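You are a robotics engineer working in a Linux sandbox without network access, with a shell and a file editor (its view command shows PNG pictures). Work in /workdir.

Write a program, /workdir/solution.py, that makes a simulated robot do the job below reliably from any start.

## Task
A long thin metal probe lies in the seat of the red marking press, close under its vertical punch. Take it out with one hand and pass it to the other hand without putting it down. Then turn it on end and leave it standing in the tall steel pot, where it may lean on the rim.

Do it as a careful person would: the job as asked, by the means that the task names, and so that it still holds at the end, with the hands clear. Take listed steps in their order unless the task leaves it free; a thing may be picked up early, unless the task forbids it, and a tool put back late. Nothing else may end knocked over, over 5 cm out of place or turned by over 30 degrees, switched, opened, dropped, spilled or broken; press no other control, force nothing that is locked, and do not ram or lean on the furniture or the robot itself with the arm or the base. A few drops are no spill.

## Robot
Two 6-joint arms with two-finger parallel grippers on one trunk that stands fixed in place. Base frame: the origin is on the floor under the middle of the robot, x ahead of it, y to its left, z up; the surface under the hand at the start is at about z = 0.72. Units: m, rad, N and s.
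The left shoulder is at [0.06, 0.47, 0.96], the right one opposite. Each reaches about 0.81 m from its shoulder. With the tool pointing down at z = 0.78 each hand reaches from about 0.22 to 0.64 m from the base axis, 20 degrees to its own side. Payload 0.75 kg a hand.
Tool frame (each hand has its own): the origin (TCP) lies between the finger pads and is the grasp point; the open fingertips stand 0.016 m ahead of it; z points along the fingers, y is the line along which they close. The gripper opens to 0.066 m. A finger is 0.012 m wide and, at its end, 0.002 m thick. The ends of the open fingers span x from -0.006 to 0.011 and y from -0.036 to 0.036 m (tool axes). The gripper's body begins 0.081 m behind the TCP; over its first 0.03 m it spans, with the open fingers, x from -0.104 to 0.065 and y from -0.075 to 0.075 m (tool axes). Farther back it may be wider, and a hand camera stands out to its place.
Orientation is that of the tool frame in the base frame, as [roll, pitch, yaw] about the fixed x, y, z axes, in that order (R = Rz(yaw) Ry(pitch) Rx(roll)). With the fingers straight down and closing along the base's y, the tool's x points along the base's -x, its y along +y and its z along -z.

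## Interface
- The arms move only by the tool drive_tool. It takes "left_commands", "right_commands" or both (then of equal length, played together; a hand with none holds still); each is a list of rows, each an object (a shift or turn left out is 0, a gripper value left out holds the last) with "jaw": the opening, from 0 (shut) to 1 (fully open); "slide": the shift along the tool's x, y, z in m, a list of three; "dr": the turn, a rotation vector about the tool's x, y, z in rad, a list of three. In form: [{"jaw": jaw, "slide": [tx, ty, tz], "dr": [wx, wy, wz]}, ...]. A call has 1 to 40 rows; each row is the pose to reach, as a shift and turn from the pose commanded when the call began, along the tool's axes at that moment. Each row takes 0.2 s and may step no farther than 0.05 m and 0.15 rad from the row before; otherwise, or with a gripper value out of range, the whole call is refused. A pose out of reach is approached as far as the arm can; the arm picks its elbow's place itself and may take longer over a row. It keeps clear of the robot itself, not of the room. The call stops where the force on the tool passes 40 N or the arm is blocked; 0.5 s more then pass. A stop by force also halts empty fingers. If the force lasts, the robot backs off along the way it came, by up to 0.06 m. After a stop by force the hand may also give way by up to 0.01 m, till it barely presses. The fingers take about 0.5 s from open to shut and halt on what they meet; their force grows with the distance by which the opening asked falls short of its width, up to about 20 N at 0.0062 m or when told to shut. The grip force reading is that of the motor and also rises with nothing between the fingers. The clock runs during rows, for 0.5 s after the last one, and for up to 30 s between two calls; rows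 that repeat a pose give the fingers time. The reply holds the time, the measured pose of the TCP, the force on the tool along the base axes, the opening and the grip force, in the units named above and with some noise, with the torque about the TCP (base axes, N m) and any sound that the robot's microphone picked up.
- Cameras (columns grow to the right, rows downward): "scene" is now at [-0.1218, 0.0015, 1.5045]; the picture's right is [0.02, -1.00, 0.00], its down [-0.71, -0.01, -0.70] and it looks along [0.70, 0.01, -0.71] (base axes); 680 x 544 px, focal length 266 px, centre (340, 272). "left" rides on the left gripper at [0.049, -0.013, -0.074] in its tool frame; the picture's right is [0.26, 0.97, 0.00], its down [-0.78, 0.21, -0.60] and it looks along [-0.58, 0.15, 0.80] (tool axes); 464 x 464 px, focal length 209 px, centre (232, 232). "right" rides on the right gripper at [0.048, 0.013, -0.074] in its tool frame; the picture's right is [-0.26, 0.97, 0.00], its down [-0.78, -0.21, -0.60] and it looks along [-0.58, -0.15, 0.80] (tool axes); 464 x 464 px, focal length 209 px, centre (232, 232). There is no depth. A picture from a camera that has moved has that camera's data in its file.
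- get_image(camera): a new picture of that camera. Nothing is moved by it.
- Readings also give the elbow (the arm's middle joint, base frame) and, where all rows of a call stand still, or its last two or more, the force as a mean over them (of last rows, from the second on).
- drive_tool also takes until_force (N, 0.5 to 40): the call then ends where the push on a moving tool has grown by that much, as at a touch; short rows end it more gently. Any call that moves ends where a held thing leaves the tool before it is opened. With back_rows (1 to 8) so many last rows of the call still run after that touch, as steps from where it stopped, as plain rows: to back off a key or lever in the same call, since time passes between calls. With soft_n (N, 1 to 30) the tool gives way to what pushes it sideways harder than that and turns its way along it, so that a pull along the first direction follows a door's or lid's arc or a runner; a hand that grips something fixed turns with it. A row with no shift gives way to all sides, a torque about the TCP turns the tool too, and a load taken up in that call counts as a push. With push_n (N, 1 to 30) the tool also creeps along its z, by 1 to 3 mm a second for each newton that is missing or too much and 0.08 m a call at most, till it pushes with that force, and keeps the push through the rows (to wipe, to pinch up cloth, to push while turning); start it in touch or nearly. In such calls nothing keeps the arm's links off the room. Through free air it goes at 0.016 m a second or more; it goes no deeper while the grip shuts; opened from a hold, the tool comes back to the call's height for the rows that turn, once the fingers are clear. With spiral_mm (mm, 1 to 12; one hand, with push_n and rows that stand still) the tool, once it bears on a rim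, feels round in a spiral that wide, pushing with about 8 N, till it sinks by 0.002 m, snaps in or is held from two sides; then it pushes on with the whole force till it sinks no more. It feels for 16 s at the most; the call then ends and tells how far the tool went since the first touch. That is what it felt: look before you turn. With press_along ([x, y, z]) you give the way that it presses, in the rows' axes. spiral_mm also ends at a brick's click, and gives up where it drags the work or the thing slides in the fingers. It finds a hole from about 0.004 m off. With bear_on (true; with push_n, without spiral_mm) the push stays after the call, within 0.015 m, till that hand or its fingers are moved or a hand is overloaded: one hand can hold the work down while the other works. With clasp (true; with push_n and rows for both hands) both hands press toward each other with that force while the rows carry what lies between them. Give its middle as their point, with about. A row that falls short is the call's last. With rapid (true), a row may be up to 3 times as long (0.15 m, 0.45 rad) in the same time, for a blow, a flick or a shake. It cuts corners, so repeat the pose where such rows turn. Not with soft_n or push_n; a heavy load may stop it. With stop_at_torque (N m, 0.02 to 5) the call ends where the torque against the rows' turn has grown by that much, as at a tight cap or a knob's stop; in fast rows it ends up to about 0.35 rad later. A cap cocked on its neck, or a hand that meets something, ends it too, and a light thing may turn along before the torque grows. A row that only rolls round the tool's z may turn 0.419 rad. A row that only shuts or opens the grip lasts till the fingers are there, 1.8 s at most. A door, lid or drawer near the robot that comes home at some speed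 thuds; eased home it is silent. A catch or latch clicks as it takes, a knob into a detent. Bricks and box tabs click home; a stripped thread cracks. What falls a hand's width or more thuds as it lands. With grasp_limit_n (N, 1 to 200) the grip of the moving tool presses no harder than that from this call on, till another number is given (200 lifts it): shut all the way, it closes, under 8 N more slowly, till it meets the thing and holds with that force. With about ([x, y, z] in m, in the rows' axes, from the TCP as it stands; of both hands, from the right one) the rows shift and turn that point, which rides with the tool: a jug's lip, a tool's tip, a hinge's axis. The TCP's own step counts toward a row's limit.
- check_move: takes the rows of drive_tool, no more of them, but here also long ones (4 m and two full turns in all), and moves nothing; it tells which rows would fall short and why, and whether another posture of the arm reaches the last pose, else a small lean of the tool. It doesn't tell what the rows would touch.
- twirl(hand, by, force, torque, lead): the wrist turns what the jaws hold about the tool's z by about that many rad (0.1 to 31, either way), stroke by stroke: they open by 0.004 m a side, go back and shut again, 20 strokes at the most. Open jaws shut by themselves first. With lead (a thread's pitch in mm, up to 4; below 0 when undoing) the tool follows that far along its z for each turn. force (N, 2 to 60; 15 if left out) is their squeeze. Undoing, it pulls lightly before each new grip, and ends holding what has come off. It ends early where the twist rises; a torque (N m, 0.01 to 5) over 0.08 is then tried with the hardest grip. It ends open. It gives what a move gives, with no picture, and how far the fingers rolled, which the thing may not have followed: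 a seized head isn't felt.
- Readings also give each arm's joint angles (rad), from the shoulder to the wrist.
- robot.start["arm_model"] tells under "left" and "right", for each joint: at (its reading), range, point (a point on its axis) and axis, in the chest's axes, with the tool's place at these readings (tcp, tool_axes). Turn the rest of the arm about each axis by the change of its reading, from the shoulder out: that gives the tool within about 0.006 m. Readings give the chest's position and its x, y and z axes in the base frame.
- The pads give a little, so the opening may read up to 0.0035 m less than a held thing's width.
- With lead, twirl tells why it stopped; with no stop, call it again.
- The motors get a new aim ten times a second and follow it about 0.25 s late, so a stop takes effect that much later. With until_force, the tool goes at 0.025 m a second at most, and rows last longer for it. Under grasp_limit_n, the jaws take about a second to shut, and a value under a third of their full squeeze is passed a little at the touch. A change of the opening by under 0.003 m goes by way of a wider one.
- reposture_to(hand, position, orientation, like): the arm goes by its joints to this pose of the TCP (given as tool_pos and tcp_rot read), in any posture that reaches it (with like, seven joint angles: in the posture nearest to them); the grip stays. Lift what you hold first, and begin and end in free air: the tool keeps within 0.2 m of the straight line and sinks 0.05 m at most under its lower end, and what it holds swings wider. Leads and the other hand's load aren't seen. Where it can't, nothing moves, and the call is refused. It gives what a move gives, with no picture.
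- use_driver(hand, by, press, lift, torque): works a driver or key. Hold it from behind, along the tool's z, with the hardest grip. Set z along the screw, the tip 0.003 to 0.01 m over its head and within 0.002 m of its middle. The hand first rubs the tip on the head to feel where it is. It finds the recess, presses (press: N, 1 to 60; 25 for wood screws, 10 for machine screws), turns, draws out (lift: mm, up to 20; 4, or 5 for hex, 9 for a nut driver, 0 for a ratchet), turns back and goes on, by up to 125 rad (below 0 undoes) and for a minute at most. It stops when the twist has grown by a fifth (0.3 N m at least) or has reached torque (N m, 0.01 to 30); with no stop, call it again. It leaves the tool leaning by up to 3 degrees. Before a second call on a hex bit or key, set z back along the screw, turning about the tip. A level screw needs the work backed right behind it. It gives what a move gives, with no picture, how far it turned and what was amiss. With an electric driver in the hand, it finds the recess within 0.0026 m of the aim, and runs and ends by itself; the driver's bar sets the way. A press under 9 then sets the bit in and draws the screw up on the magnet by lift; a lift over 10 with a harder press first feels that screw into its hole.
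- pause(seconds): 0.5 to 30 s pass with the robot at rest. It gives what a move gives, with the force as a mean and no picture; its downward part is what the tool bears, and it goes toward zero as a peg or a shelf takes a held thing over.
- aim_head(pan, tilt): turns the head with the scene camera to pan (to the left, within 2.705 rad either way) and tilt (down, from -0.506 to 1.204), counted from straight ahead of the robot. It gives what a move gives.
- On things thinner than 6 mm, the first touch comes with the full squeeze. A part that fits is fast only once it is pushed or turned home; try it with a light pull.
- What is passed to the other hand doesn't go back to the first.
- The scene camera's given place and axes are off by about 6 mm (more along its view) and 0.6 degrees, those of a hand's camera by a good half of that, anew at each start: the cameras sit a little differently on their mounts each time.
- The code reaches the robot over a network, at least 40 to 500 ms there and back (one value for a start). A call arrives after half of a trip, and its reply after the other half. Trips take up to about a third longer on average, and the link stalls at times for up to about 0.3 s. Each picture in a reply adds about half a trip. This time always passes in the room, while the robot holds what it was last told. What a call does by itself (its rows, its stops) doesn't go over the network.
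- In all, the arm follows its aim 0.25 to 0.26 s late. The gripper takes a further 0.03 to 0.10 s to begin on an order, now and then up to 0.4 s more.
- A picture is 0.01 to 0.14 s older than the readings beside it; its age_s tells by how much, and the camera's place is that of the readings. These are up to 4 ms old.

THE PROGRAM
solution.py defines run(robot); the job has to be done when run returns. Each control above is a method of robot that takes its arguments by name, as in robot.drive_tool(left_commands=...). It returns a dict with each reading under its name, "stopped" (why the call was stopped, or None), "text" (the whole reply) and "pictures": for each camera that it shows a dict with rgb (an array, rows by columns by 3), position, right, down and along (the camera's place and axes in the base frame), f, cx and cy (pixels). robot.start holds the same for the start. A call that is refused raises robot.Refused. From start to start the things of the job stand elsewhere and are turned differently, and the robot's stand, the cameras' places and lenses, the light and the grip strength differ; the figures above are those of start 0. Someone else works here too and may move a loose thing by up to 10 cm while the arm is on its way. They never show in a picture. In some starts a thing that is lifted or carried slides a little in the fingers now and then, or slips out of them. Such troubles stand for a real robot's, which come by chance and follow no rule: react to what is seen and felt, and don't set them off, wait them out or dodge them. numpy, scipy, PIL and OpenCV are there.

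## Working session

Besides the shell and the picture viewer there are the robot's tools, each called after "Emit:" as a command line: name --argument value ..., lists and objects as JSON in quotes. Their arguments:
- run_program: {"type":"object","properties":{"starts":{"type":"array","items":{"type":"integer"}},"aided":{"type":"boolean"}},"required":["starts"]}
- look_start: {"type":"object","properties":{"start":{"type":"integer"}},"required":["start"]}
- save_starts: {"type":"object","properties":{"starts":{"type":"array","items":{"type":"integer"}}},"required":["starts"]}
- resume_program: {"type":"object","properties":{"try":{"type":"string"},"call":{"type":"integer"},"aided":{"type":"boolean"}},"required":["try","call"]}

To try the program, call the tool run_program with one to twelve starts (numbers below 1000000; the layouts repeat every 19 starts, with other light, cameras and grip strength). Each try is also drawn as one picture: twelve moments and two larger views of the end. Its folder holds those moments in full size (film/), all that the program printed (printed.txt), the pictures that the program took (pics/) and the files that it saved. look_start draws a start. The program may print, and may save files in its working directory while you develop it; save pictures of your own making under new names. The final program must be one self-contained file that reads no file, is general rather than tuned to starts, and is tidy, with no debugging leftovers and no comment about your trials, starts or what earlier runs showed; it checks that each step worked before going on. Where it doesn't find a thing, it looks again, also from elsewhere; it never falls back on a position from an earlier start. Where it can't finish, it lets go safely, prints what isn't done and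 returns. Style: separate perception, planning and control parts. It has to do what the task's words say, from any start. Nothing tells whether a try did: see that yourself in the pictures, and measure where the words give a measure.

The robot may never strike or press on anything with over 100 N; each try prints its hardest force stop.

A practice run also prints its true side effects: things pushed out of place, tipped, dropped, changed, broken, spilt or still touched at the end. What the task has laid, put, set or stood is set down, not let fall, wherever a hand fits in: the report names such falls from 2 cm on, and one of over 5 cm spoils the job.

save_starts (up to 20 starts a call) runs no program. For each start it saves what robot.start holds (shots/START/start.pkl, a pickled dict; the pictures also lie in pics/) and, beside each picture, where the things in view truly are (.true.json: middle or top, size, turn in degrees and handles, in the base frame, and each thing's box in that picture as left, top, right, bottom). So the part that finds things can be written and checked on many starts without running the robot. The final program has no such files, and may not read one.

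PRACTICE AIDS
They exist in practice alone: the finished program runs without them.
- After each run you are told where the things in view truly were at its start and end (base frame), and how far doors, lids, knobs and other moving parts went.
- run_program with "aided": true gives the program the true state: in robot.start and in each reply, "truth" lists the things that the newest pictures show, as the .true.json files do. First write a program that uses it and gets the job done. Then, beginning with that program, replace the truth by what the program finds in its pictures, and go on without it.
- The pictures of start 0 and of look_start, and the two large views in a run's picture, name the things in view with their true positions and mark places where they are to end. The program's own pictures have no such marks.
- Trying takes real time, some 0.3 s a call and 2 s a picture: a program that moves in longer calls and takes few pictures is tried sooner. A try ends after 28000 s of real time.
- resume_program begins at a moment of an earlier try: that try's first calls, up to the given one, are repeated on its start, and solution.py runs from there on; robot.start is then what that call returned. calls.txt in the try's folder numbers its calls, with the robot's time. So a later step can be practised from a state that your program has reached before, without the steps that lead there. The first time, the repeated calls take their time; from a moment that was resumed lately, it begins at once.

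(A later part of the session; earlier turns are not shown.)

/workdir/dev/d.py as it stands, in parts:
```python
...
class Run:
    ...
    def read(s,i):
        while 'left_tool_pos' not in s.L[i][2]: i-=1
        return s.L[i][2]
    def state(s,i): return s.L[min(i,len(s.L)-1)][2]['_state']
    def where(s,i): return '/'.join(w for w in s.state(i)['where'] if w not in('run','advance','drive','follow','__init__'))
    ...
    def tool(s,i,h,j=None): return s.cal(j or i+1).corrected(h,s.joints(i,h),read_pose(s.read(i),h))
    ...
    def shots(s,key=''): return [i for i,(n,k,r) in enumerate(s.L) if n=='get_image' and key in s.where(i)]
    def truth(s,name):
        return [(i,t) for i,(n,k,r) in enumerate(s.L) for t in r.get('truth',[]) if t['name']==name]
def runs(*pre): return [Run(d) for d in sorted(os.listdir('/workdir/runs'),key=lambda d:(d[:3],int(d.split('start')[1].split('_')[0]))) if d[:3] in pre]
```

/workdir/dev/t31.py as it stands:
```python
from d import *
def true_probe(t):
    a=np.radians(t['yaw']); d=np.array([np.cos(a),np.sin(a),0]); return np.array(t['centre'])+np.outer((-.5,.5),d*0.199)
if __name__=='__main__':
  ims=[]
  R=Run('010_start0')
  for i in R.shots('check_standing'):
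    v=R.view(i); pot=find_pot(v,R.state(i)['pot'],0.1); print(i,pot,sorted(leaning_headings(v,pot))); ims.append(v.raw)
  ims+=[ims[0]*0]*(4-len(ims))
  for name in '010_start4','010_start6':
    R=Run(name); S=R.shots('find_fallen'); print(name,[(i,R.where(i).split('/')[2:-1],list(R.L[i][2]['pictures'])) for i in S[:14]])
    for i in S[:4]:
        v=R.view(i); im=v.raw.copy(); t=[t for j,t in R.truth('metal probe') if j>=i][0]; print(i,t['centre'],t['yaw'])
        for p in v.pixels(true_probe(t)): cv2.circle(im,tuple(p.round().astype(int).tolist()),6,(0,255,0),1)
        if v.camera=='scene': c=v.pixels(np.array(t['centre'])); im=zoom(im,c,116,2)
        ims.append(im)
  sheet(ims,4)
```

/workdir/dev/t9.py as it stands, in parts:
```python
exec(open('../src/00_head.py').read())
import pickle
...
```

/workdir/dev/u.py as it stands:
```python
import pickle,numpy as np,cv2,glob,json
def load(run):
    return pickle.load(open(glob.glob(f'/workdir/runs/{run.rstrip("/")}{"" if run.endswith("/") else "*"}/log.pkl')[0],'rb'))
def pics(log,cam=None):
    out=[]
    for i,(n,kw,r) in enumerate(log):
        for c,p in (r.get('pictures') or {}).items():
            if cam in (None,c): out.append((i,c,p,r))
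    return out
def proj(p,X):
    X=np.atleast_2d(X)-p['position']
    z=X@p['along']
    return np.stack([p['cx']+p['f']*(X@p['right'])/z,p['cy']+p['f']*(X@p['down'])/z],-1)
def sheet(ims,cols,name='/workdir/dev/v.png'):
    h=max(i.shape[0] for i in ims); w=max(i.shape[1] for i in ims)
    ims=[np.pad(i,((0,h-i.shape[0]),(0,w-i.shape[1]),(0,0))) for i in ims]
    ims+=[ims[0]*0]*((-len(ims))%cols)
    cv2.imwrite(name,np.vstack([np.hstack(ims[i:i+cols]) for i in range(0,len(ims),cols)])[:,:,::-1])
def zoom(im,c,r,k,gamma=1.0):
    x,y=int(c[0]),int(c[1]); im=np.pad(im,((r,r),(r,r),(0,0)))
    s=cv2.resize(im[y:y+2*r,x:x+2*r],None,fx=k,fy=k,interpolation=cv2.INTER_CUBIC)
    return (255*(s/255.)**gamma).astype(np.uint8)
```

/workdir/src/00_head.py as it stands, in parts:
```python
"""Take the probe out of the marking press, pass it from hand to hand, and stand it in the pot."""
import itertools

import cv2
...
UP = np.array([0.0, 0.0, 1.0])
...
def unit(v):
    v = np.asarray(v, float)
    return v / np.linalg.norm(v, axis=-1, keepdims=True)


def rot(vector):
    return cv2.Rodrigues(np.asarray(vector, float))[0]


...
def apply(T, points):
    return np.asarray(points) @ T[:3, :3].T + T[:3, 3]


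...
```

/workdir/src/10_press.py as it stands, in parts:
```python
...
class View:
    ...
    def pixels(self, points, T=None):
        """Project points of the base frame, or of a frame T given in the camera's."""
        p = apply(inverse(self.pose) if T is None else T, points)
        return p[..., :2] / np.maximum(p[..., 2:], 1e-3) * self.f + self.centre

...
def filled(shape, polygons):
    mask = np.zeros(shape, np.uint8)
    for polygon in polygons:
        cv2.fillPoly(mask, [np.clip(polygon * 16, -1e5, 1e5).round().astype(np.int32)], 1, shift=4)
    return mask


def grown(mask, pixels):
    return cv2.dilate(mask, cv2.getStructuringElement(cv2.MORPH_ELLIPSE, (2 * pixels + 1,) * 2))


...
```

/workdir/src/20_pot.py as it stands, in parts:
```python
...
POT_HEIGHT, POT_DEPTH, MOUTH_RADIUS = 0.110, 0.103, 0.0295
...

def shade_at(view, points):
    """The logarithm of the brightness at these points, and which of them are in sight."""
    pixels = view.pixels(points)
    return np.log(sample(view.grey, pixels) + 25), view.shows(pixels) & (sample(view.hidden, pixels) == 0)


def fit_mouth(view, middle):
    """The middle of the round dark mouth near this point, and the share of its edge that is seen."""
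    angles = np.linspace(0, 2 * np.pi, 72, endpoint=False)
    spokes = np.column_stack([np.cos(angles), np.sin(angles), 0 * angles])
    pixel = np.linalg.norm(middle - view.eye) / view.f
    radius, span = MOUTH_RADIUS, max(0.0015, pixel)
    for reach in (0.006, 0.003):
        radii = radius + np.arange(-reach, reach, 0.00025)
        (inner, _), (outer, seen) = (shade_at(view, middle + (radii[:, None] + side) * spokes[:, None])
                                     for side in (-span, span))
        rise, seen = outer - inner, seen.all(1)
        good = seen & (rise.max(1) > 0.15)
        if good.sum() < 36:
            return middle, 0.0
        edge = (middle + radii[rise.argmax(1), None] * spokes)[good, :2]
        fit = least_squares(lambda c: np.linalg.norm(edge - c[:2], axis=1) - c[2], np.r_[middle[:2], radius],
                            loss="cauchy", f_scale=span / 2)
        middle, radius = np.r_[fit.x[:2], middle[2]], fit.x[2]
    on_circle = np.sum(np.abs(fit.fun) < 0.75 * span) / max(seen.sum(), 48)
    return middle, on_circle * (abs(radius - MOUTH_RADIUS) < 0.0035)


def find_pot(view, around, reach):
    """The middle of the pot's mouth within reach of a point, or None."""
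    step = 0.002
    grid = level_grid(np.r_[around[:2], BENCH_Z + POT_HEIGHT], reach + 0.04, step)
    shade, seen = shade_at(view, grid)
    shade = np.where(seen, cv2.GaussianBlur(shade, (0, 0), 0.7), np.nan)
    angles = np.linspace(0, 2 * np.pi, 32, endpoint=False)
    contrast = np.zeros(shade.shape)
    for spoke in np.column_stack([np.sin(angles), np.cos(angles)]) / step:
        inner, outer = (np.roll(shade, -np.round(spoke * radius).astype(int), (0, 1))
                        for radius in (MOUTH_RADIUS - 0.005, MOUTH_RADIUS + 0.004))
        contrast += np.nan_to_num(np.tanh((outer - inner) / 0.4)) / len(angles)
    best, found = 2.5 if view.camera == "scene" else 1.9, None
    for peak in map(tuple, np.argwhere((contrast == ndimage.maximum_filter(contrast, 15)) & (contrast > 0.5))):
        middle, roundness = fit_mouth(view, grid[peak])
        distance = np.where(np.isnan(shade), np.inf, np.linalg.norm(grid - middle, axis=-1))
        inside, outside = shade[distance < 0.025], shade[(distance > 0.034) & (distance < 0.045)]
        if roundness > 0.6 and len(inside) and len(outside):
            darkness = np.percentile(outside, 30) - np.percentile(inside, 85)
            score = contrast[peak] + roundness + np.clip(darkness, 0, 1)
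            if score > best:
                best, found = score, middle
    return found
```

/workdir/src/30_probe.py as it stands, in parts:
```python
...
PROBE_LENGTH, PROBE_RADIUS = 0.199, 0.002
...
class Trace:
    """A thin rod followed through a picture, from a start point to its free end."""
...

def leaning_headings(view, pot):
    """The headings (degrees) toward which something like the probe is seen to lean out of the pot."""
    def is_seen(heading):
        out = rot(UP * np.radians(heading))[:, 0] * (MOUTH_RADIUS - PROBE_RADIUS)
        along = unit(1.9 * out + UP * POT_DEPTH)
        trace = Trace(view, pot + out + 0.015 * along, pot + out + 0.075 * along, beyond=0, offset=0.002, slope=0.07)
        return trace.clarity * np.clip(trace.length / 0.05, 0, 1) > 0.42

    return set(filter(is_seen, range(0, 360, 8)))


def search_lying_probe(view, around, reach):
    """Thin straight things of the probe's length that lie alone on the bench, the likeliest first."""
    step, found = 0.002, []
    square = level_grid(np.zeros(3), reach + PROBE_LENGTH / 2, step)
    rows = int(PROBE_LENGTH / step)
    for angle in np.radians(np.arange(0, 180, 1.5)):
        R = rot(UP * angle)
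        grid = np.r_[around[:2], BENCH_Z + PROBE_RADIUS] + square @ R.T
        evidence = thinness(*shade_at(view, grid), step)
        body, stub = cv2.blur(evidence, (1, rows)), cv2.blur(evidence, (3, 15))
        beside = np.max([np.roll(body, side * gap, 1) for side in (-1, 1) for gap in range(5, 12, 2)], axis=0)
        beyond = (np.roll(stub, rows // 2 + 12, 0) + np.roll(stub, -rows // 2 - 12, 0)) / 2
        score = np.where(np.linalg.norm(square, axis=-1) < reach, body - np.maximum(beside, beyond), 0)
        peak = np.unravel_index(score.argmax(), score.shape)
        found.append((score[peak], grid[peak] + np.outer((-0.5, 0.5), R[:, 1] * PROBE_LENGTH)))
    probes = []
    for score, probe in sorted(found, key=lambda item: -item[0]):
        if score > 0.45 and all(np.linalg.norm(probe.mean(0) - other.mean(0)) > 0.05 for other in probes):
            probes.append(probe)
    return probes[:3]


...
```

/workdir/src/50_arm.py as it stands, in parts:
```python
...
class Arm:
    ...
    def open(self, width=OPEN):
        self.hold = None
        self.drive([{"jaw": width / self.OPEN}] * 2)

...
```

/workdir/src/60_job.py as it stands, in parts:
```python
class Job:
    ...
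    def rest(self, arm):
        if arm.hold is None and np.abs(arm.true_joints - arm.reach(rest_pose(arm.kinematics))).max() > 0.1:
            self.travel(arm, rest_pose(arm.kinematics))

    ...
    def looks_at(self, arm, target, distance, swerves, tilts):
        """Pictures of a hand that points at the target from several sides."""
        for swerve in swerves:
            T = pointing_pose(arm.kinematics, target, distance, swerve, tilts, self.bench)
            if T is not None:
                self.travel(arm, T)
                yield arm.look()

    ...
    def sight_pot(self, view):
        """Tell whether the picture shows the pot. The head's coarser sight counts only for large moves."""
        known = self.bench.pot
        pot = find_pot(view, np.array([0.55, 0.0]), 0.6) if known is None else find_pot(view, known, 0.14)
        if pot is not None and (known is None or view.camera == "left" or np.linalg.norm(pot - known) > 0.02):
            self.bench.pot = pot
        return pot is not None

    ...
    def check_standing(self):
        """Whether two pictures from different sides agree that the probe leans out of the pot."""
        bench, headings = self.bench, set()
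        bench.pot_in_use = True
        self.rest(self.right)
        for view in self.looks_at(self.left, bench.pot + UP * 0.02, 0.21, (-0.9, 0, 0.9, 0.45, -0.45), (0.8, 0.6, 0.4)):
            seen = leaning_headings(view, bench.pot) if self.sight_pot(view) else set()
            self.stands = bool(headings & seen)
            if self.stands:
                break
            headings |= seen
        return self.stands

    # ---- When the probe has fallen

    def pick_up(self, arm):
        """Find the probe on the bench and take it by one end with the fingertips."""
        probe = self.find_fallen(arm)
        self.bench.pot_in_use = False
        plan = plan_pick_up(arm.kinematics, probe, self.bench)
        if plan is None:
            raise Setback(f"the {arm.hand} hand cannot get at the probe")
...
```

View /workdir/dev/v.png

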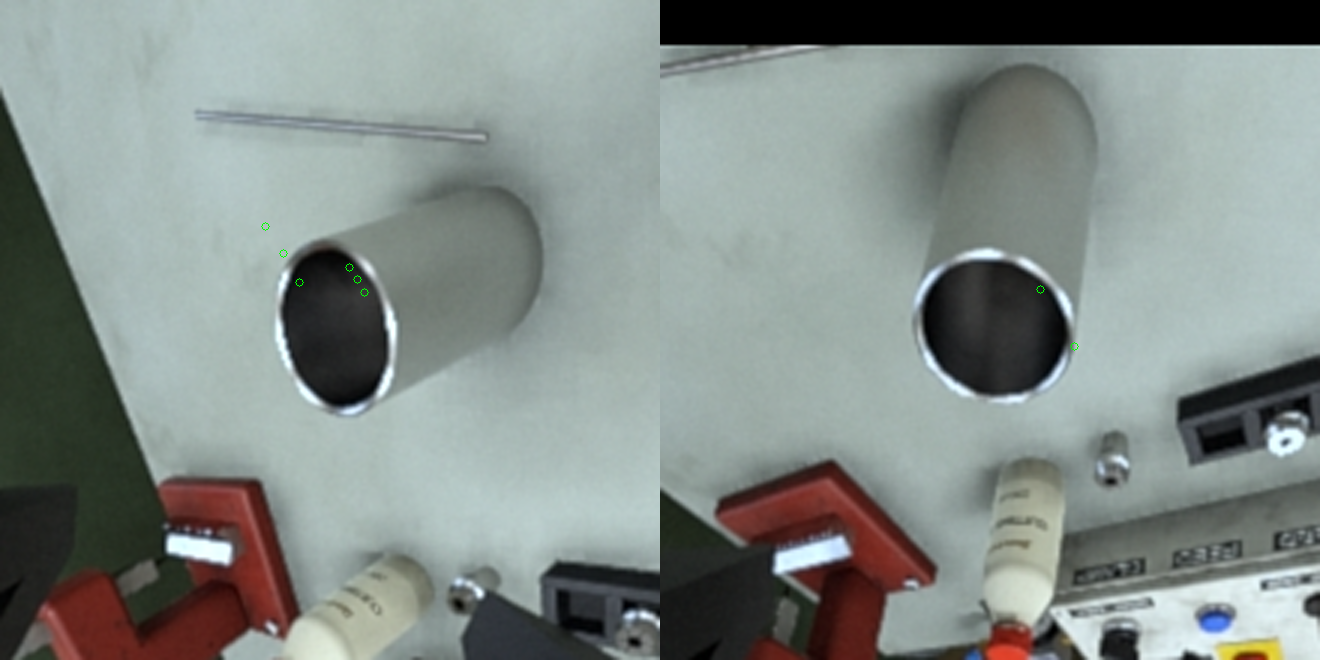

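```bash
cd /workdir/dev && cat > t33.py <<'EOF'
from d import *
import copy
def evidence(view,pot,mask=True):
    spokes = np.array([rot(UP * heading)[:, 0] for heading in np.radians(range(0, 360, 8))])
    view = copy.copy(view)
    if mask:
        outer, inner = (filled(view.grey.shape, [view.pixels(pot + spokes * r)]) for r in (MOUTH_RADIUS + 0.002, MOUTH_RADIUS - 0.001))
        view.hidden = view.hidden | grown(outer & (1 - inner), 2)
    E=[]
    for s in spokes:
        out = s * (MOUTH_RADIUS - PROBE_RADIUS)
        along = unit(1.9 * out + UP * POT_DEPTH)
        trace = Trace(view, pot + out + 0.015 * along, pot + out + 0.075 * along, beyond=0, offset=0.002, slope=0.07)
        E.append(trace.clarity * np.clip(trace.length / 0.05, 0, 1))
    return np.array(E)
for R in runs(*sys.argv[1:]):
    S=R.shots('check_standing'); 
    if not S: continue
    H=np.arange(0,360,8); out=[]
    for i in S:
        tr=R.L[i][2].get('truth',[]); t=[t for j,t in R.truth('metal probe') if j<=i+3][-1]; p=[t for j,t in R.truth('steel pot') if j<=i+3][-1]
        d=np.array(t['centre'])-p['centre']; hd=np.degrees(np.arctan2(d[1],d[0]))%360; inpot=t['centre'][2]>0.8
        far=(np.abs((H-hd+180)%360-180)>35)|(not inpot); near=np.abs((H-hd+180)%360-180)<15
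        v=R.view(i); pot=find_pot(v,R.state(i)['pot'],0.05)
        if pot is None: out.append('-'); continue
        a,b=evidence(v,pot,False),evidence(v,pot)
        out.append((f'T {a[near].max():.2f}>{b[near].max():.2f} ' if inpot else 'empty       ')+f'F {a[far].max():.2f}>{b[far].max():.2f}')
    print(R.name.ljust(12),' | '.join(out))
EOF
python t33.py 008 009 010
```

```text
008_start3   T 0.61>0.70 F 0.70>0.70 | T 0.67>0.63 F 0.04>-0.00 | T 0.72>0.64 F 0.55>0.55
008_start6   T 0.79>0.79 F 0.26>0.23 | T 0.80>0.79 F 0.34>0.27 | T 0.75>0.70 F 0.47>0.47
008_start8   T 0.68>0.69 F 0.38>0.29 | T 0.72>0.72 F 0.48>0.50 | T 0.08>0.08 F 0.51>0.49
008_start10  T 0.58>0.63 F 0.42>0.40 | T 0.64>0.65 F 0.40>0.55 | T 0.05>0.05 F 0.46>0.45
008_start11  T 0.55>0.65 F 0.28>0.20 | T 0.81>0.74 F 0.33>0.30 | T 0.21>0.21 F 0.73>0.62
008_start12  T 0.54>0.58 F 0.26>0.22 | T 0.79>0.74 F 0.27>0.34 | T 0.18>0.18 F 0.41>0.33
008_start13  T 0.49>0.58 F 0.45>0.41 | T 0.81>0.78 F 0.42>0.48 | T 0.62>0.62 F 0.73>0.61
008_start14  T 0.80>0.74 F 0.36>0.32 | T 0.88>0.88 F 0.64>0.49 | T 0.52>0.52 F 0.86>0.72
008_start16  T 0.65>0.67 F 0.39>0.38 | T 0.58>0.58 F 0.39>0.42 | T 0.48>0.48 F 0.48>0.43
008_start17  T 0.81>0.72 F 0.16>0.13 | T 0.88>0.88 F 0.26>0.25 | T 0.71>0.71 F 0.85>0.70
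008_start18  T 0.68>0.65 F 0.48>0.47 | T 0.84>0.84 F 0.80>0.57 | T 0.59>0.59 F 0.72>0.65
008_start19  T 0.62>0.62 F 0.32>0.28 | T 0.61>0.61 F 0.44>0.33 | T 0.04>0.04 F 0.39>0.33
009_start12  T 0.45>0.60 F 0.29>0.24 | T 0.83>0.77 F 0.38>0.42
009_start13  T 0.62>0.62 F 0.22>0.23 | T 0.67>0.63 F 0.14>0.13
009_start20  T 0.79>0.79 F 0.72>0.58 | T 0.80>0.76 F 0.62>0.62
009_start21  T 0.69>0.61 F 0.46>0.42 | T 0.88>0.88 F 0.47>0.34
009_start22  T 0.67>0.67 F 0.44>0.44 | T 0.55>0.53 F 0.18>0.06
009_start23  T 0.46>0.54 F 0.50>0.43 | T 0.77>0.75 F 0.32>0.21
009_start24  T 0.84>0.84 F 0.79>0.62 | T 0.73>0.76 F 0.69>0.69
009_start25  T 0.59>0.58 F 0.52>0.43 | T 0.74>0.66 F 0.21>0.19
009_start26  T 0.82>0.82 F 0.86>0.63 | T 0.84>0.81 F 0.53>0.53
009_start27  T 0.66>0.67 F 0.41>0.30 | T 0.80>0.80 F 0.65>0.56
010_start0   empty       F 0.60>0.51 | empty       F 0.57>0.57
010_start1   T 0.85>0.85 F 0.82>0.65 | T 0.82>0.81 F 0.64>0.64
010_start3   T 0.42>0.57 F 0.53>0.53 | T 0.52>0.55 F 0.11>0.06 | T 0.72>0.73 F 0.49>0.49
010_start4   empty       F 0.25>0.21 | empty       F 0.29>0.27 | empty       F 0.36>0.30 | empty       F 0.26>0.24 | empty       F 0.22>0.22 | empty       F 0.32>0.30 | empty       F 0.33>0.32 | empty       F 0.34>0.26 | empty       F 0.31>0.28 | empty       F 0.25>0.24 | empty       F 0.28>0.20 | empty       F 0.34>0.31 | empty       F 0.31>0.29 | empty       F 0.27>0.24 | empty       F 0.25>0.25 | empty       F 0.25>0.17 | empty       F 0.33>0.31 | empty       F 0.31>0.29 | empty       F 0.29>0.26 | empty       F 0.23>0.21 | empty       F 0.38>0.34 | empty       F 0.35>0.34 | empty       F 0.32>0.29 | empty       F 0.29>0.25 | empty       F 0.26>0.24 | empty       F 0.27>0.24 | empty       F 0.33>0.29 | empty       F 0.37>0.30 | empty       F 0.30>0.29 | empty       F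 0.27>0.26 | empty       F 0.33>0.30 | empty       F 0.33>0.32 | empty       F 0.35>0.31 | empty       F 0.28>0.25 | empty       F 0.25>0.24
010_start6   T 0.60>0.69 F 0.41>0.34 | T 0.65>0.57 F 0.18>0.13
010_start13  empty       F 0.39>0.39 | empty       F 0.30>0.29 | empty       F 0.23>0.21 | empty       F 0.24>0.24 | empty       F 0.37>0.36 | T 0.80>0.80 F 0.51>0.56 | T 0.65>0.65 F 0.73>0.68
```

```bash
cd /workdir/dev && cat > t33.py <<'EOF'
from d import *
import copy
def evidence(view,pot,mask=True):
    spokes = np.array([rot(UP * heading)[:, 0] for heading in np.radians(range(0, 360, 8))])
    view = copy.copy(view)
    view.hidden = view.hidden | grown(filled(view.grey.shape, [view.pixels(pot + spokes * (MOUTH_RADIUS + 0.004))]),2)
    E=[]
    for s in spokes:
        out = s * (MOUTH_RADIUS - PROBE_RADIUS)
        along = unit(1.9 * out + UP * POT_DEPTH)
        trace = Trace(view, pot + out + 0.015 * along, pot + out + 0.08 * along, beyond=0.03, offset=0.002, slope=0.07)
        E.append((trace.clarity * (trace.length+0.004) / 0.065, trace.length, trace.end_seen))
    return np.array(E)
for R in runs(*sys.argv[1:]):
    S=R.shots('check_standing'); 
    if not S: continue
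    H=np.arange(0,360,8); out=[]
    for i in S[:7]:
        tr=R.L[i][2].get('truth',[]); t=[t for j,t in R.truth('metal probe') if j<=i+3][-1]; p=[t for j,t in R.truth('steel pot') if j<=i+3][-1]
        d=np.array(t['centre'])-p['centre']; hd=np.degrees(np.arctan2(d[1],d[0]))%360; inpot=t['centre'][2]>0.8
        far=(np.abs((H-hd+180)%360-180)>35)|(not inpot); near=np.abs((H-hd+180)%360-180)<15
        v=R.view(i); pot=find_pot(v,R.state(i)['pot'],0.05)
        if pot is None: out.append('-'); continue
        b=evidence(v,pot); n=b[near][b[near][:,0].argmax()]; f=b[far][b[far][:,0].argmax()]
        out.append((f'T {n[0]:.2f} {n[1]*1e3:.0f} {n[2]:.0f} ' if inpot else 'empty       ')+f'F {f[0]:.2f} {f[1]*1e3:.0f} {f[2]:.0f}')
    print(R.name.ljust(12),' | '.join(out))
EOF
python t33.py 008 009 010
```

```text
008_start3   T 0.67 61 1 F 0.58 47 1 | T 0.00 -7 0 F 0.00 -5 0 | T 0.56 91 0 F 0.65 88 0
008_start6   T 0.72 59 1 F 0.00 -6 0 | T 0.00 -7 0 F 0.00 -6 0 | T 0.46 60 1 F 0.41 29 1
008_start8   T 0.22 65 1 F 0.15 11 1 | T 0.76 91 0 F 0.60 90 0 | T 0.02 7 1 F 0.02 72 1
008_start10  T 0.35 64 1 F 0.34 25 1 | T 0.55 91 0 F 0.59 90 0 | T 0.17 70 1 F 0.07 58 1
008_start11  T 0.11 65 1 F 0.04 2 1 | T 0.82 85 0 F 0.00 -8 0 | T 0.33 66 1 F 0.52 91 0
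008_start12  T 0.01 63 1 F 0.00 -5 0 | T 0.73 90 0 F 0.00 -7 0 | T 0.18 56 1 F 0.19 87 0
008_start13  T 0.35 58 1 F 0.33 31 1 | T 0.88 79 1 F 0.68 86 0 | T 0.61 92 0 F 0.65 91 0
008_start14  T 0.17 50 1 F 0.11 7 1 | T 0.84 76 1 F 0.60 89 0 | T 0.43 92 0 F 0.59 91 0
008_start16  T 0.23 54 1 F 0.15 13 1 | T 0.55 59 1 F 0.51 90 0 | T 0.41 66 1 F 0.44 91 0
008_start17  T 0.11 51 1 F 0.04 1 1 | T 0.81 78 1 F 0.00 -7 0 | T 0.45 74 1 F 0.72 91 0
008_start18  T 0.38 56 1 F 0.37 29 1 | T 1.01 85 0 F 0.71 90 0 | T 0.43 66 1 F 0.81 91 0
008_start19  T 0.03 63 1 F 0.00 -5 0 | T 0.53 80 1 F 0.13 22 1 | T 0.05 3 1 F 0.07 36 1
009_start12  T 0.00 -8 0 F 0.00 -6 0 | T 0.73 89 0 F 0.00 -9 0
009_start13  T 0.00 -7 0 F 0.00 -6 0 | T 0.71 84 0 F 0.10 49 1
009_start20  T 0.86 71 1 F 0.80 90 0 | T 0.69 70 1 F 0.52 43 1
009_start21  T 0.14 43 1 F 0.13 20 1 | T 0.87 79 1 F 0.00 -6 0
009_start22  T 0.55 68 1 F 0.38 31 1 | T 0.00 -6 0 F 0.00 -5 0
009_start23  T 0.07 65 1 F 0.07 7 1 | T 0.71 77 1 F 0.00 -6 0
009_start24  T 0.93 69 1 F 0.85 90 0 | T 0.71 72 1 F 0.58 45 1
009_start25  T 0.21 43 1 F 0.20 20 1 | T 0.08 57 1 F 0.02 -1 1
009_start26  T 0.90 69 1 F 0.77 90 0 | T 0.72 78 1 F 0.44 45 1
009_start27  T 0.08 51 1 F 0.08 5 1 | T 0.71 77 1 F 0.72 90 0
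010_start0   empty       F 0.00 -8 0 | empty       F 0.00 -9 0
010_start1   T 0.97 73 1 F 0.88 90 0 | T 0.72 65 1 F 0.54 45 1
010_start3   T 0.52 78 1 F 0.45 37 1 | T 0.00 -6 0 F 0.00 28 1 | T 0.59 74 1 F 0.42 35 1
010_start4   empty       F 0.00 -7 0 | empty       F 0.00 -6 0 | empty       F 0.00 -6 0 | empty       F 0.00 -6 0 | empty       F 0.00 -6 0 | empty       F 0.00 -7 0 | empty       F 0.00 -6 0
010_start6   T 0.61 74 1 F 0.00 -7 0 | T 0.05 59 1 F 0.00 -5 0
010_start13  empty       F 0.32 45 1 | empty       F 0.00 -6 0 | empty       F 0.00 -6 0 | empty       F 0.00 -6 0 | empty       F 0.00 -7 0 | T 0.82 67 1 F 0.82 86 0 | T 0.68 68 1 F 0.59 90 0
```

```bash
cd /workdir && python - <<'EOF'
import re
p='src/30_probe.py'; s=open(p).read()
a=s.index('def leaning_headings'); b=s.index('def search_lying_probe')
s=s[:a]+'''def leaning_headings(view, pot):
    """The headings toward which something like the probe is seen to lean out of the pot.

    The pot's shiny rim looks much like the probe, so the second set leaves the mouth out of account.
    """
    def headings(view):
        return {index for index, spoke in enumerate(spokes) if leans(view, spoke * (MOUTH_RADIUS - PROBE_RADIUS))}

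    def leans(view, out):
        along = unit(1.9 * out + UP * POT_DEPTH)
        trace = Trace(view, pot + out + 0.015 * along, pot + out + 0.075 * along, beyond=0, offset=0.002, slope=0.07)
        return trace.clarity * np.clip(trace.length / 0.05, 0, 1) > 0.42

    spokes, masked = level_spokes(45), copy.copy(view)
    masked.hidden = view.hidden | grown(filled(view.grey.shape, [view.pixels(pot + spokes * (MOUTH_RADIUS + 0.004))]), 2)
    return headings(view), headings(masked)


'''+s[b:]
open(p,'w').write(s)
p='src/20_pot.py'; s=open(p).read()
s=s.replace('''def shade_at(''','''def level_spokes(count):
    angles = np.linspace(0, 2 * np.pi, count, endpoint=False)
    return np.column_stack([np.cos(angles), np.sin(angles), 0 * angles])


def shade_at(''')
s=s.replace('''    angles = np.linspace(0, 2 * np.pi, 72, endpoint=False)
    spokes = np.column_stack([np.cos(angles), np.sin(angles), 0 * angles])
    pixel = np.linalg.norm(middle - view.eye) / view.f
''','''    spokes, pixel = level_spokes(72), np.linalg.norm(middle - view.eye) / view.f
''')
s=s.replace('''    angles = np.linspace(0, 2 * np.pi, 32, endpoint=False)
    contrast = np.zeros(shade.shape)
    for spoke in np.column_stack([np.sin(angles), np.cos(angles)]) / step:
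''','''    spokes, contrast = level_spokes(32), np.zeros(shade.shape)
    for spoke in spokes[:, 1::-1] / step:
''').replace('/ len(angles)','/ len(spokes)')
open(p,'w').write(s)
p='src/00_head.py'; s=open(p).read()
s=s.replace('import itertools\n','import copy\nimport itertools\n')
open(p,'w').write(s)
p='src/60_job.py'; s=open(p).read()
a=s.index('        bench, headings = self.bench, set()'); b=s.index('    # ---- When the probe has fallen')
s=s[:a]+'''        bench, seen_once, seen_twice, seen_clear = self.bench, set(), set(), set()
        bench.pot_in_use = True
        self.rest(self.right)
        for view in self.looks_at(self.left, bench.pot + UP * 0.02, 0.21, (-0.9, 0, 0.9, 0.45, -0.45), (0.8, 0.6, 0.4)):
            if self.sight_pot(view):
                seen, clear = leaning_headings(view, bench.pot)
                seen_twice |= seen_once & seen
                seen_once |= seen
                seen_clear |= clear
            self.stands = bool(seen_twice & seen_clear)
            if self.stands:
                break
        return self.stands

'''+s[b:]
open(p,'w').write(s)
EOF
cd dev && cat > t33.py <<'EOF'
from d import *
for R in runs(*sys.argv[1:]):
    S=R.shots('check_standing'); 
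    if not S: continue
    out=[]; o,tw,cl=set(),set(),set()
    for k,i in enumerate(S[:7]):
        if k==5: o,tw,cl=set(),set(),set()
        v=R.view(i); pot=find_pot(v,R.state(i)['pot'],0.05)
        if pot is None: out.append('-'); continue
        s,c=leaning_headings(v,pot); tw|=o&s; o|=s; cl|=c
        out.append(f'{len(s)},{len(c)},{len(tw)},{len(tw&cl)}')
    print(R.name.ljust(12),' | '.join(out))
EOF
python t33.py 008 009 010
```

```text
008_start3   5,6,0,0 | 2,0,2,2 | 10,9,2,2
008_start6   5,6,0,0 | 2,0,2,2 | 8,7,2,2
008_start8   3,0,0,0 | 6,6,3,3 | 3,0,3,3
008_start10  4,0,0,0 | 5,6,3,3 | 2,0,3,3
008_start11  2,0,0,0 | 8,6,2,2 | 4,3,2,2
008_start12  2,0,0,0 | 7,5,2,2 | 0,0,2,2
008_start13  3,0,0,0 | 5,6,2,2 | 6,3,4,4
008_start14  3,0,0,0 | 8,6,3,3 | 11,10,7,7
008_start16  2,0,0,0 | 4,5,2,2 | 3,2,3,3
008_start17  3,0,0,0 | 9,7,3,3 | 10,9,7,7
008_start18  8,5,0,0 | 8,6,3,3 | 7,4,4,4
008_start19  2,0,0,0 | 8,5,2,2 | 0,0,2,2
009_start12  1,0,0,0 | 7,4,1,1
009_start13  4,0,0,0 | 6,6,4,4
009_start20  11,6,0,0 | 6,7,3,3
009_start21  4,0,0,0 | 9,7,4,3
009_start22  8,6,0,0 | 2,0,2,2
009_start23  4,0,0,0 | 8,7,3,3
009_start24  11,7,0,0 | 7,7,4,4
009_start25  3,0,0,0 | 3,0,1,0
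009_start26  9,5,0,0 | 8,7,5,5
009_start27  3,0,0,0 | 9,7,3,3
010_start0   3,0,0,0 | 1,0,1,0
010_start1   12,8,0,0 | 8,7,5,5
010_start3   4,5,0,0 | 2,0,0,0 | 7,6,3,3
010_start4   0,0,0,0 | 0,0,0,0 | 0,0,0,0 | 0,0,0,0 | 0,0,0,0 | 0,0,0,0 | 0,0,0,0
010_start6   5,5,0,0 | 2,0,1,1
010_start13  0,0,0,0 | 0,0,0,0 | 0,0,0,0 | 0,0,0,0 | 0,0,0,0 | 8,6,0,0 | 5,2,2,2
```

```bash
cd /workdir/dev && cat > t34.py <<'EOF'
from t31 import *
import time
ims=[]
for R in runs('010'):
    S=R.shots('find_fallen'); 
    if not S: continue
    S=[i for i in S if 'overviews' in R.where(i) or True]
    i=S[0]; v=R.view(i); t=[t for j,t in R.truth('metal probe') if j>=i][0]; tp=true_probe(t)
    # where it was last held
    k=max(j for j in range(1,i) if R.state(j)['lh'] is not None or R.state(j)['rh'] is not None); st=R.state(k); h='left' if st['lh'] is not None else 'right'
    held=apply(R.tool(k,h),st[h[0]+'h']).mean(0)
    t0=time.time(); C=search_lying_probe(v,held,0.4)
    print(R.name,v.camera,'true',tp.mean(0),'held',held,'cands',[c.mean(0)[:2] for c in C],round(time.time()-t0,1))
    im=v.raw.copy()
    for c in C: cv2.line(im,*[tuple(p.round().astype(int).tolist()) for p in v.pixels(c)+(3,3)],(255,0,0),1)
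    for p in v.pixels(tp): cv2.circle(im,tuple(p.round().astype(int).tolist()),5,(0,255,0),1)
    ims.append(im[100:480,40:640])
sheet(ims,3)
EOF
python t34.py
```

```text
010_start1 scene true [ 0.503 -0.281  0.722] held [0.363 0.035 0.965] cands [array([ 0.501, -0.281]), array([ 0.737, -0.096]), array([0.549, 0.311])] 3.1
010_start3 scene true [ 0.594 -0.171  0.722] held [ 0.57  -0.125  0.916] cands [array([ 0.609, -0.161]), array([ 0.69 , -0.405]), array([0.384, 0.201])] 3.4
010_start4 scene true [0.348 0.399 0.722] held [0.305 0.234 0.956] cands [array([0.346, 0.401]), array([0.494, 0.569]), array([0.113, 0.433])] 3.2
010_start6 scene true [ 0.509 -0.008  0.722] held [ 0.517 -0.012  0.97 ] cands [array([ 0.302, -0.138]), array([0.228, 0.175]), array([ 0.509, -0.008])] 3.5
010_start13 scene true [0.409 0.011 0.722] held [0.373 0.175 1.003] cands [array([0.416, 0.017]), array([0.229, 0.295]), array([0.522, 0.47 ])] 3.2
```

View /workdir/dev/v.png

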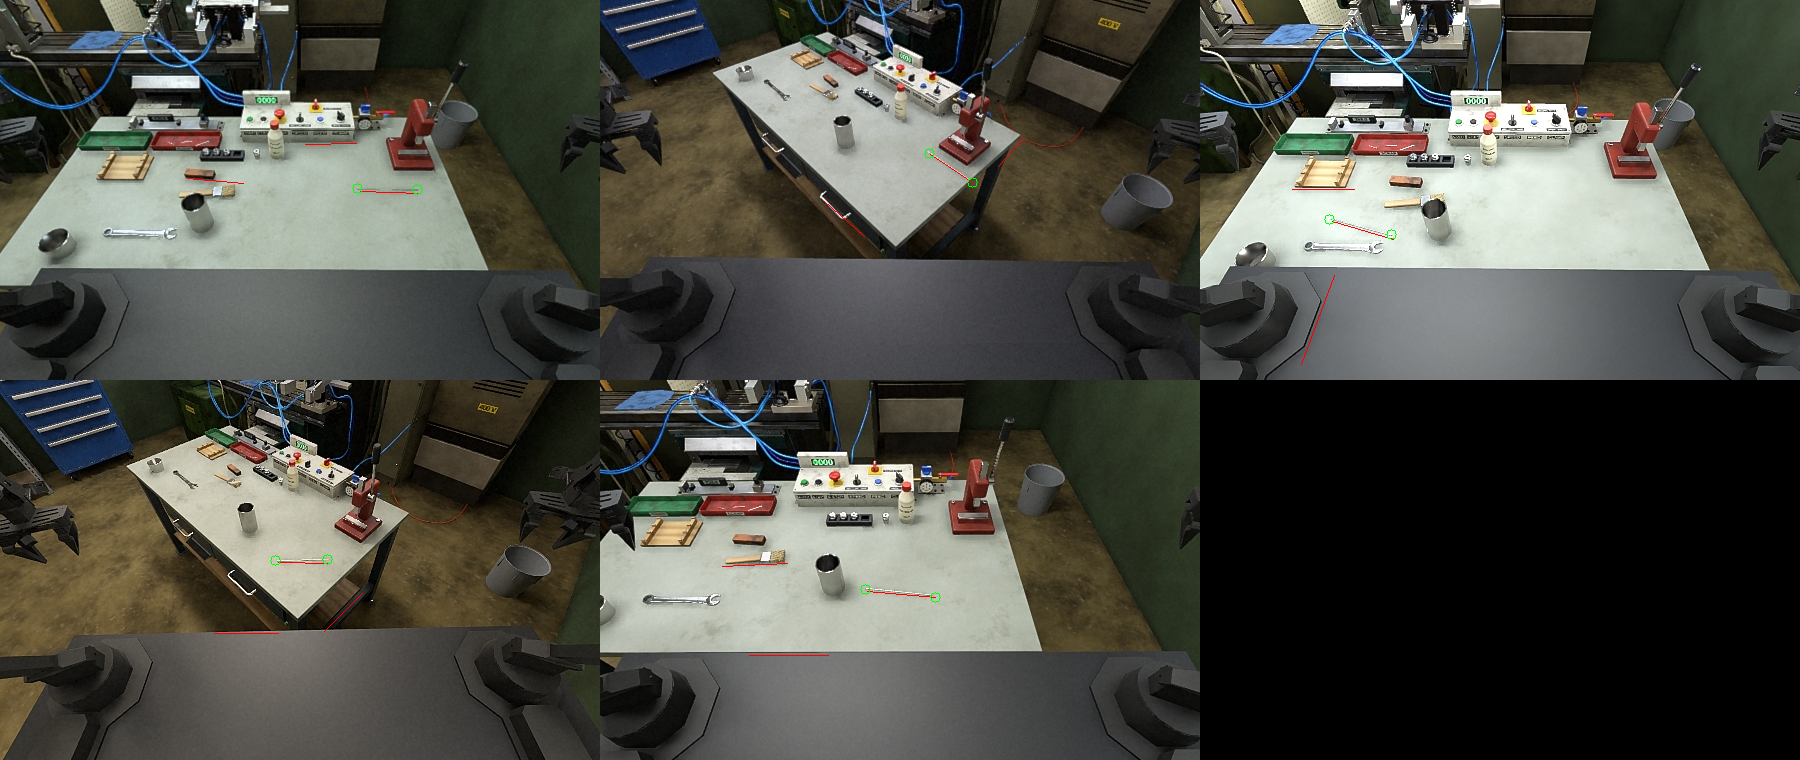

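```bash
cd /workdir/dev && cat > t35.py <<'EOF'
from t31 import *
R=Run('010_start6'); S=R.shots('find_fallen'); t=[t for j,t in R.truth('metal probe') if j>=S[0]][0]; tp=true_probe(t); ims=[]
for i in S:
    v=R.view(i); T=R.tool(i,'left') if v.camera=='left' else R.tool(i,'right'); tgt=T[:3,3]+T[:3,2]*(0.722-T[2,3])/T[2,2]
    d=np.linalg.norm(tgt-tp.mean(0)); print(i,v.camera,R.where(i).split('/')[2:],tgt,round(d,3))
    if v.camera!='scene' and d<0.05:
        im=v.raw.copy()
        for ends in tp[::-1],tp:
            tr=Trace(v,ends[0]+0.25*(ends[1]-ends[0]),ends[1],beyond=0.06,offset=0.025,slope=0.15); print('    ',round(tr.clarity,2),round(tr.length,3),tr.end_seen)
            cv2.circle(im,tuple(v.pixels(tr.ends[1]).round().astype(int).tolist()),6,(0,255,0),1)
        ims.append(im)
sheet(ims,4)
EOF
python t35.py; cat ../runs/010_start6/printed.txt
```

```text
52 scene ['scene'] [ 0.288 -0.542  0.722] 0.578
55 right ['looks_at', 'look'] [ 0.307 -0.161  0.722] 0.254
57 right ['looks_at', 'look'] [ 0.32  -0.136  0.722] 0.228
59 right ['looks_at', 'look'] [ 0.498 -0.021  0.722] 0.017
     0.73 0.143 False
     0.72 0.147 True
61 right ['looks_at', 'look'] [ 0.515 -0.007  0.722] 0.006
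     0.72 0.144 True
     0.73 0.152 True
63 right ['looks_at', 'look'] [ 0.233 -0.118  0.722] 0.297
65 right ['looks_at', 'look'] [ 0.236 -0.112  0.722] 0.292
67 right ['looks_at', 'look'] [ 0.638 -0.109  0.722] 0.164
69 right ['looks_at', 'look'] [ 0.513 -0.009  0.722] 0.004
     0.74 0.145 False
     0.72 0.147 True
71 right ['looks_at', 'look'] [ 0.519 -0.007  0.722] 0.01
     0.73 0.144 True
     0.73 0.152 True
73 right ['looks_at', 'look'] [ 0.657 -0.311  0.722] 0.337
76 right ['looks_at', 'look'] [ 0.669 -0.302  0.722] 0.334
79 right ['looks_at', 'look'] [ 0.653 -0.191  0.722] 0.233
82 right ['looks_at', 'look'] [ 0.663 -0.195  0.722] 0.242
85 right ['looks_at', 'look'] [0.637 0.151 0.722] 0.204
100 scene ['scene'] [ 0.291 -0.545  0.722] 0.579
103 right ['looks_at', 'look'] [ 0.306 -0.162  0.722] 0.255
105 right ['looks_at', 'look'] [ 0.32  -0.133  0.722] 0.227
107 right ['looks_at', 'look'] [ 0.231 -0.123  0.722] 0.301
109 right ['looks_at', 'look'] [ 0.239 -0.106  0.722] 0.287
111 right ['looks_at', 'look'] [ 0.502 -0.02   0.722] 0.014
     0.75 0.141 False
     0.72 0.147 True
113 right ['looks_at', 'look'] [ 0.515 -0.003  0.722] 0.008
     0.73 0.142 True
     0.73 0.152 True
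115 right ['looks_at', 'look'] [ 0.635 -0.105  0.722] 0.159
117 right ['looks_at', 'look'] [ 0.516 -0.01   0.722] 0.007
     0.74 0.143 False
     0.72 0.147 True
119 right ['looks_at', 'look'] [ 0.517 -0.001  0.722] 0.01
     0.73 0.143 True
     0.73 0.152 True
121 right ['looks_at', 'look'] [ 0.654 -0.309  0.722] 0.334
124 right ['looks_at', 'look'] [ 0.668 -0.299  0.722] 0.332
127 right ['looks_at', 'look'] [ 0.63  -0.216  0.722] 0.241
130 right ['looks_at', 'look'] [ 0.646 -0.213  0.722] 0.247
133 right ['looks_at', 'look'] [0.637 0.149 0.722] 0.202
148 scene ['scene'] [ 0.292 -0.542  0.722] 0.576
151 right ['looks_at', 'look'] [ 0.306 -0.162  0.722] 0.255
153 right ['looks_at', 'look'] [ 0.319 -0.134  0.722] 0.228
155 right ['looks_at', 'look'] [ 0.231 -0.124  0.722] 0.301
157 right ['looks_at', 'look'] [ 0.238 -0.107  0.722] 0.289
159 right ['looks_at', 'look'] [ 0.5   -0.02   0.722] 0.015
     0.74 0.141 False
     0.72 0.147 True
161 right ['looks_at', 'look'] [ 0.513 -0.006  0.722] 0.005
     0.73 0.142 True
     0.73 0.152 True
163 right ['looks_at', 'look'] [ 0.64  -0.103  0.722] 0.162
165 right ['looks_at', 'look'] [ 0.515 -0.002  0.722] 0.009
     0.73 0.145 False
     0.72 0.149 True
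167 right ['looks_at', 'look'] [0.515 0.002 0.722] 0.012
     0.73 0.145 True
     0.74 0.15 True
STAGED ('right', 'offer', 1, 1.0)
Setback: the probe slipped out of the right hand.
Setback: the probe is not found.
Setback: the probe is not found.
Done: the probe stands in the pot.
```

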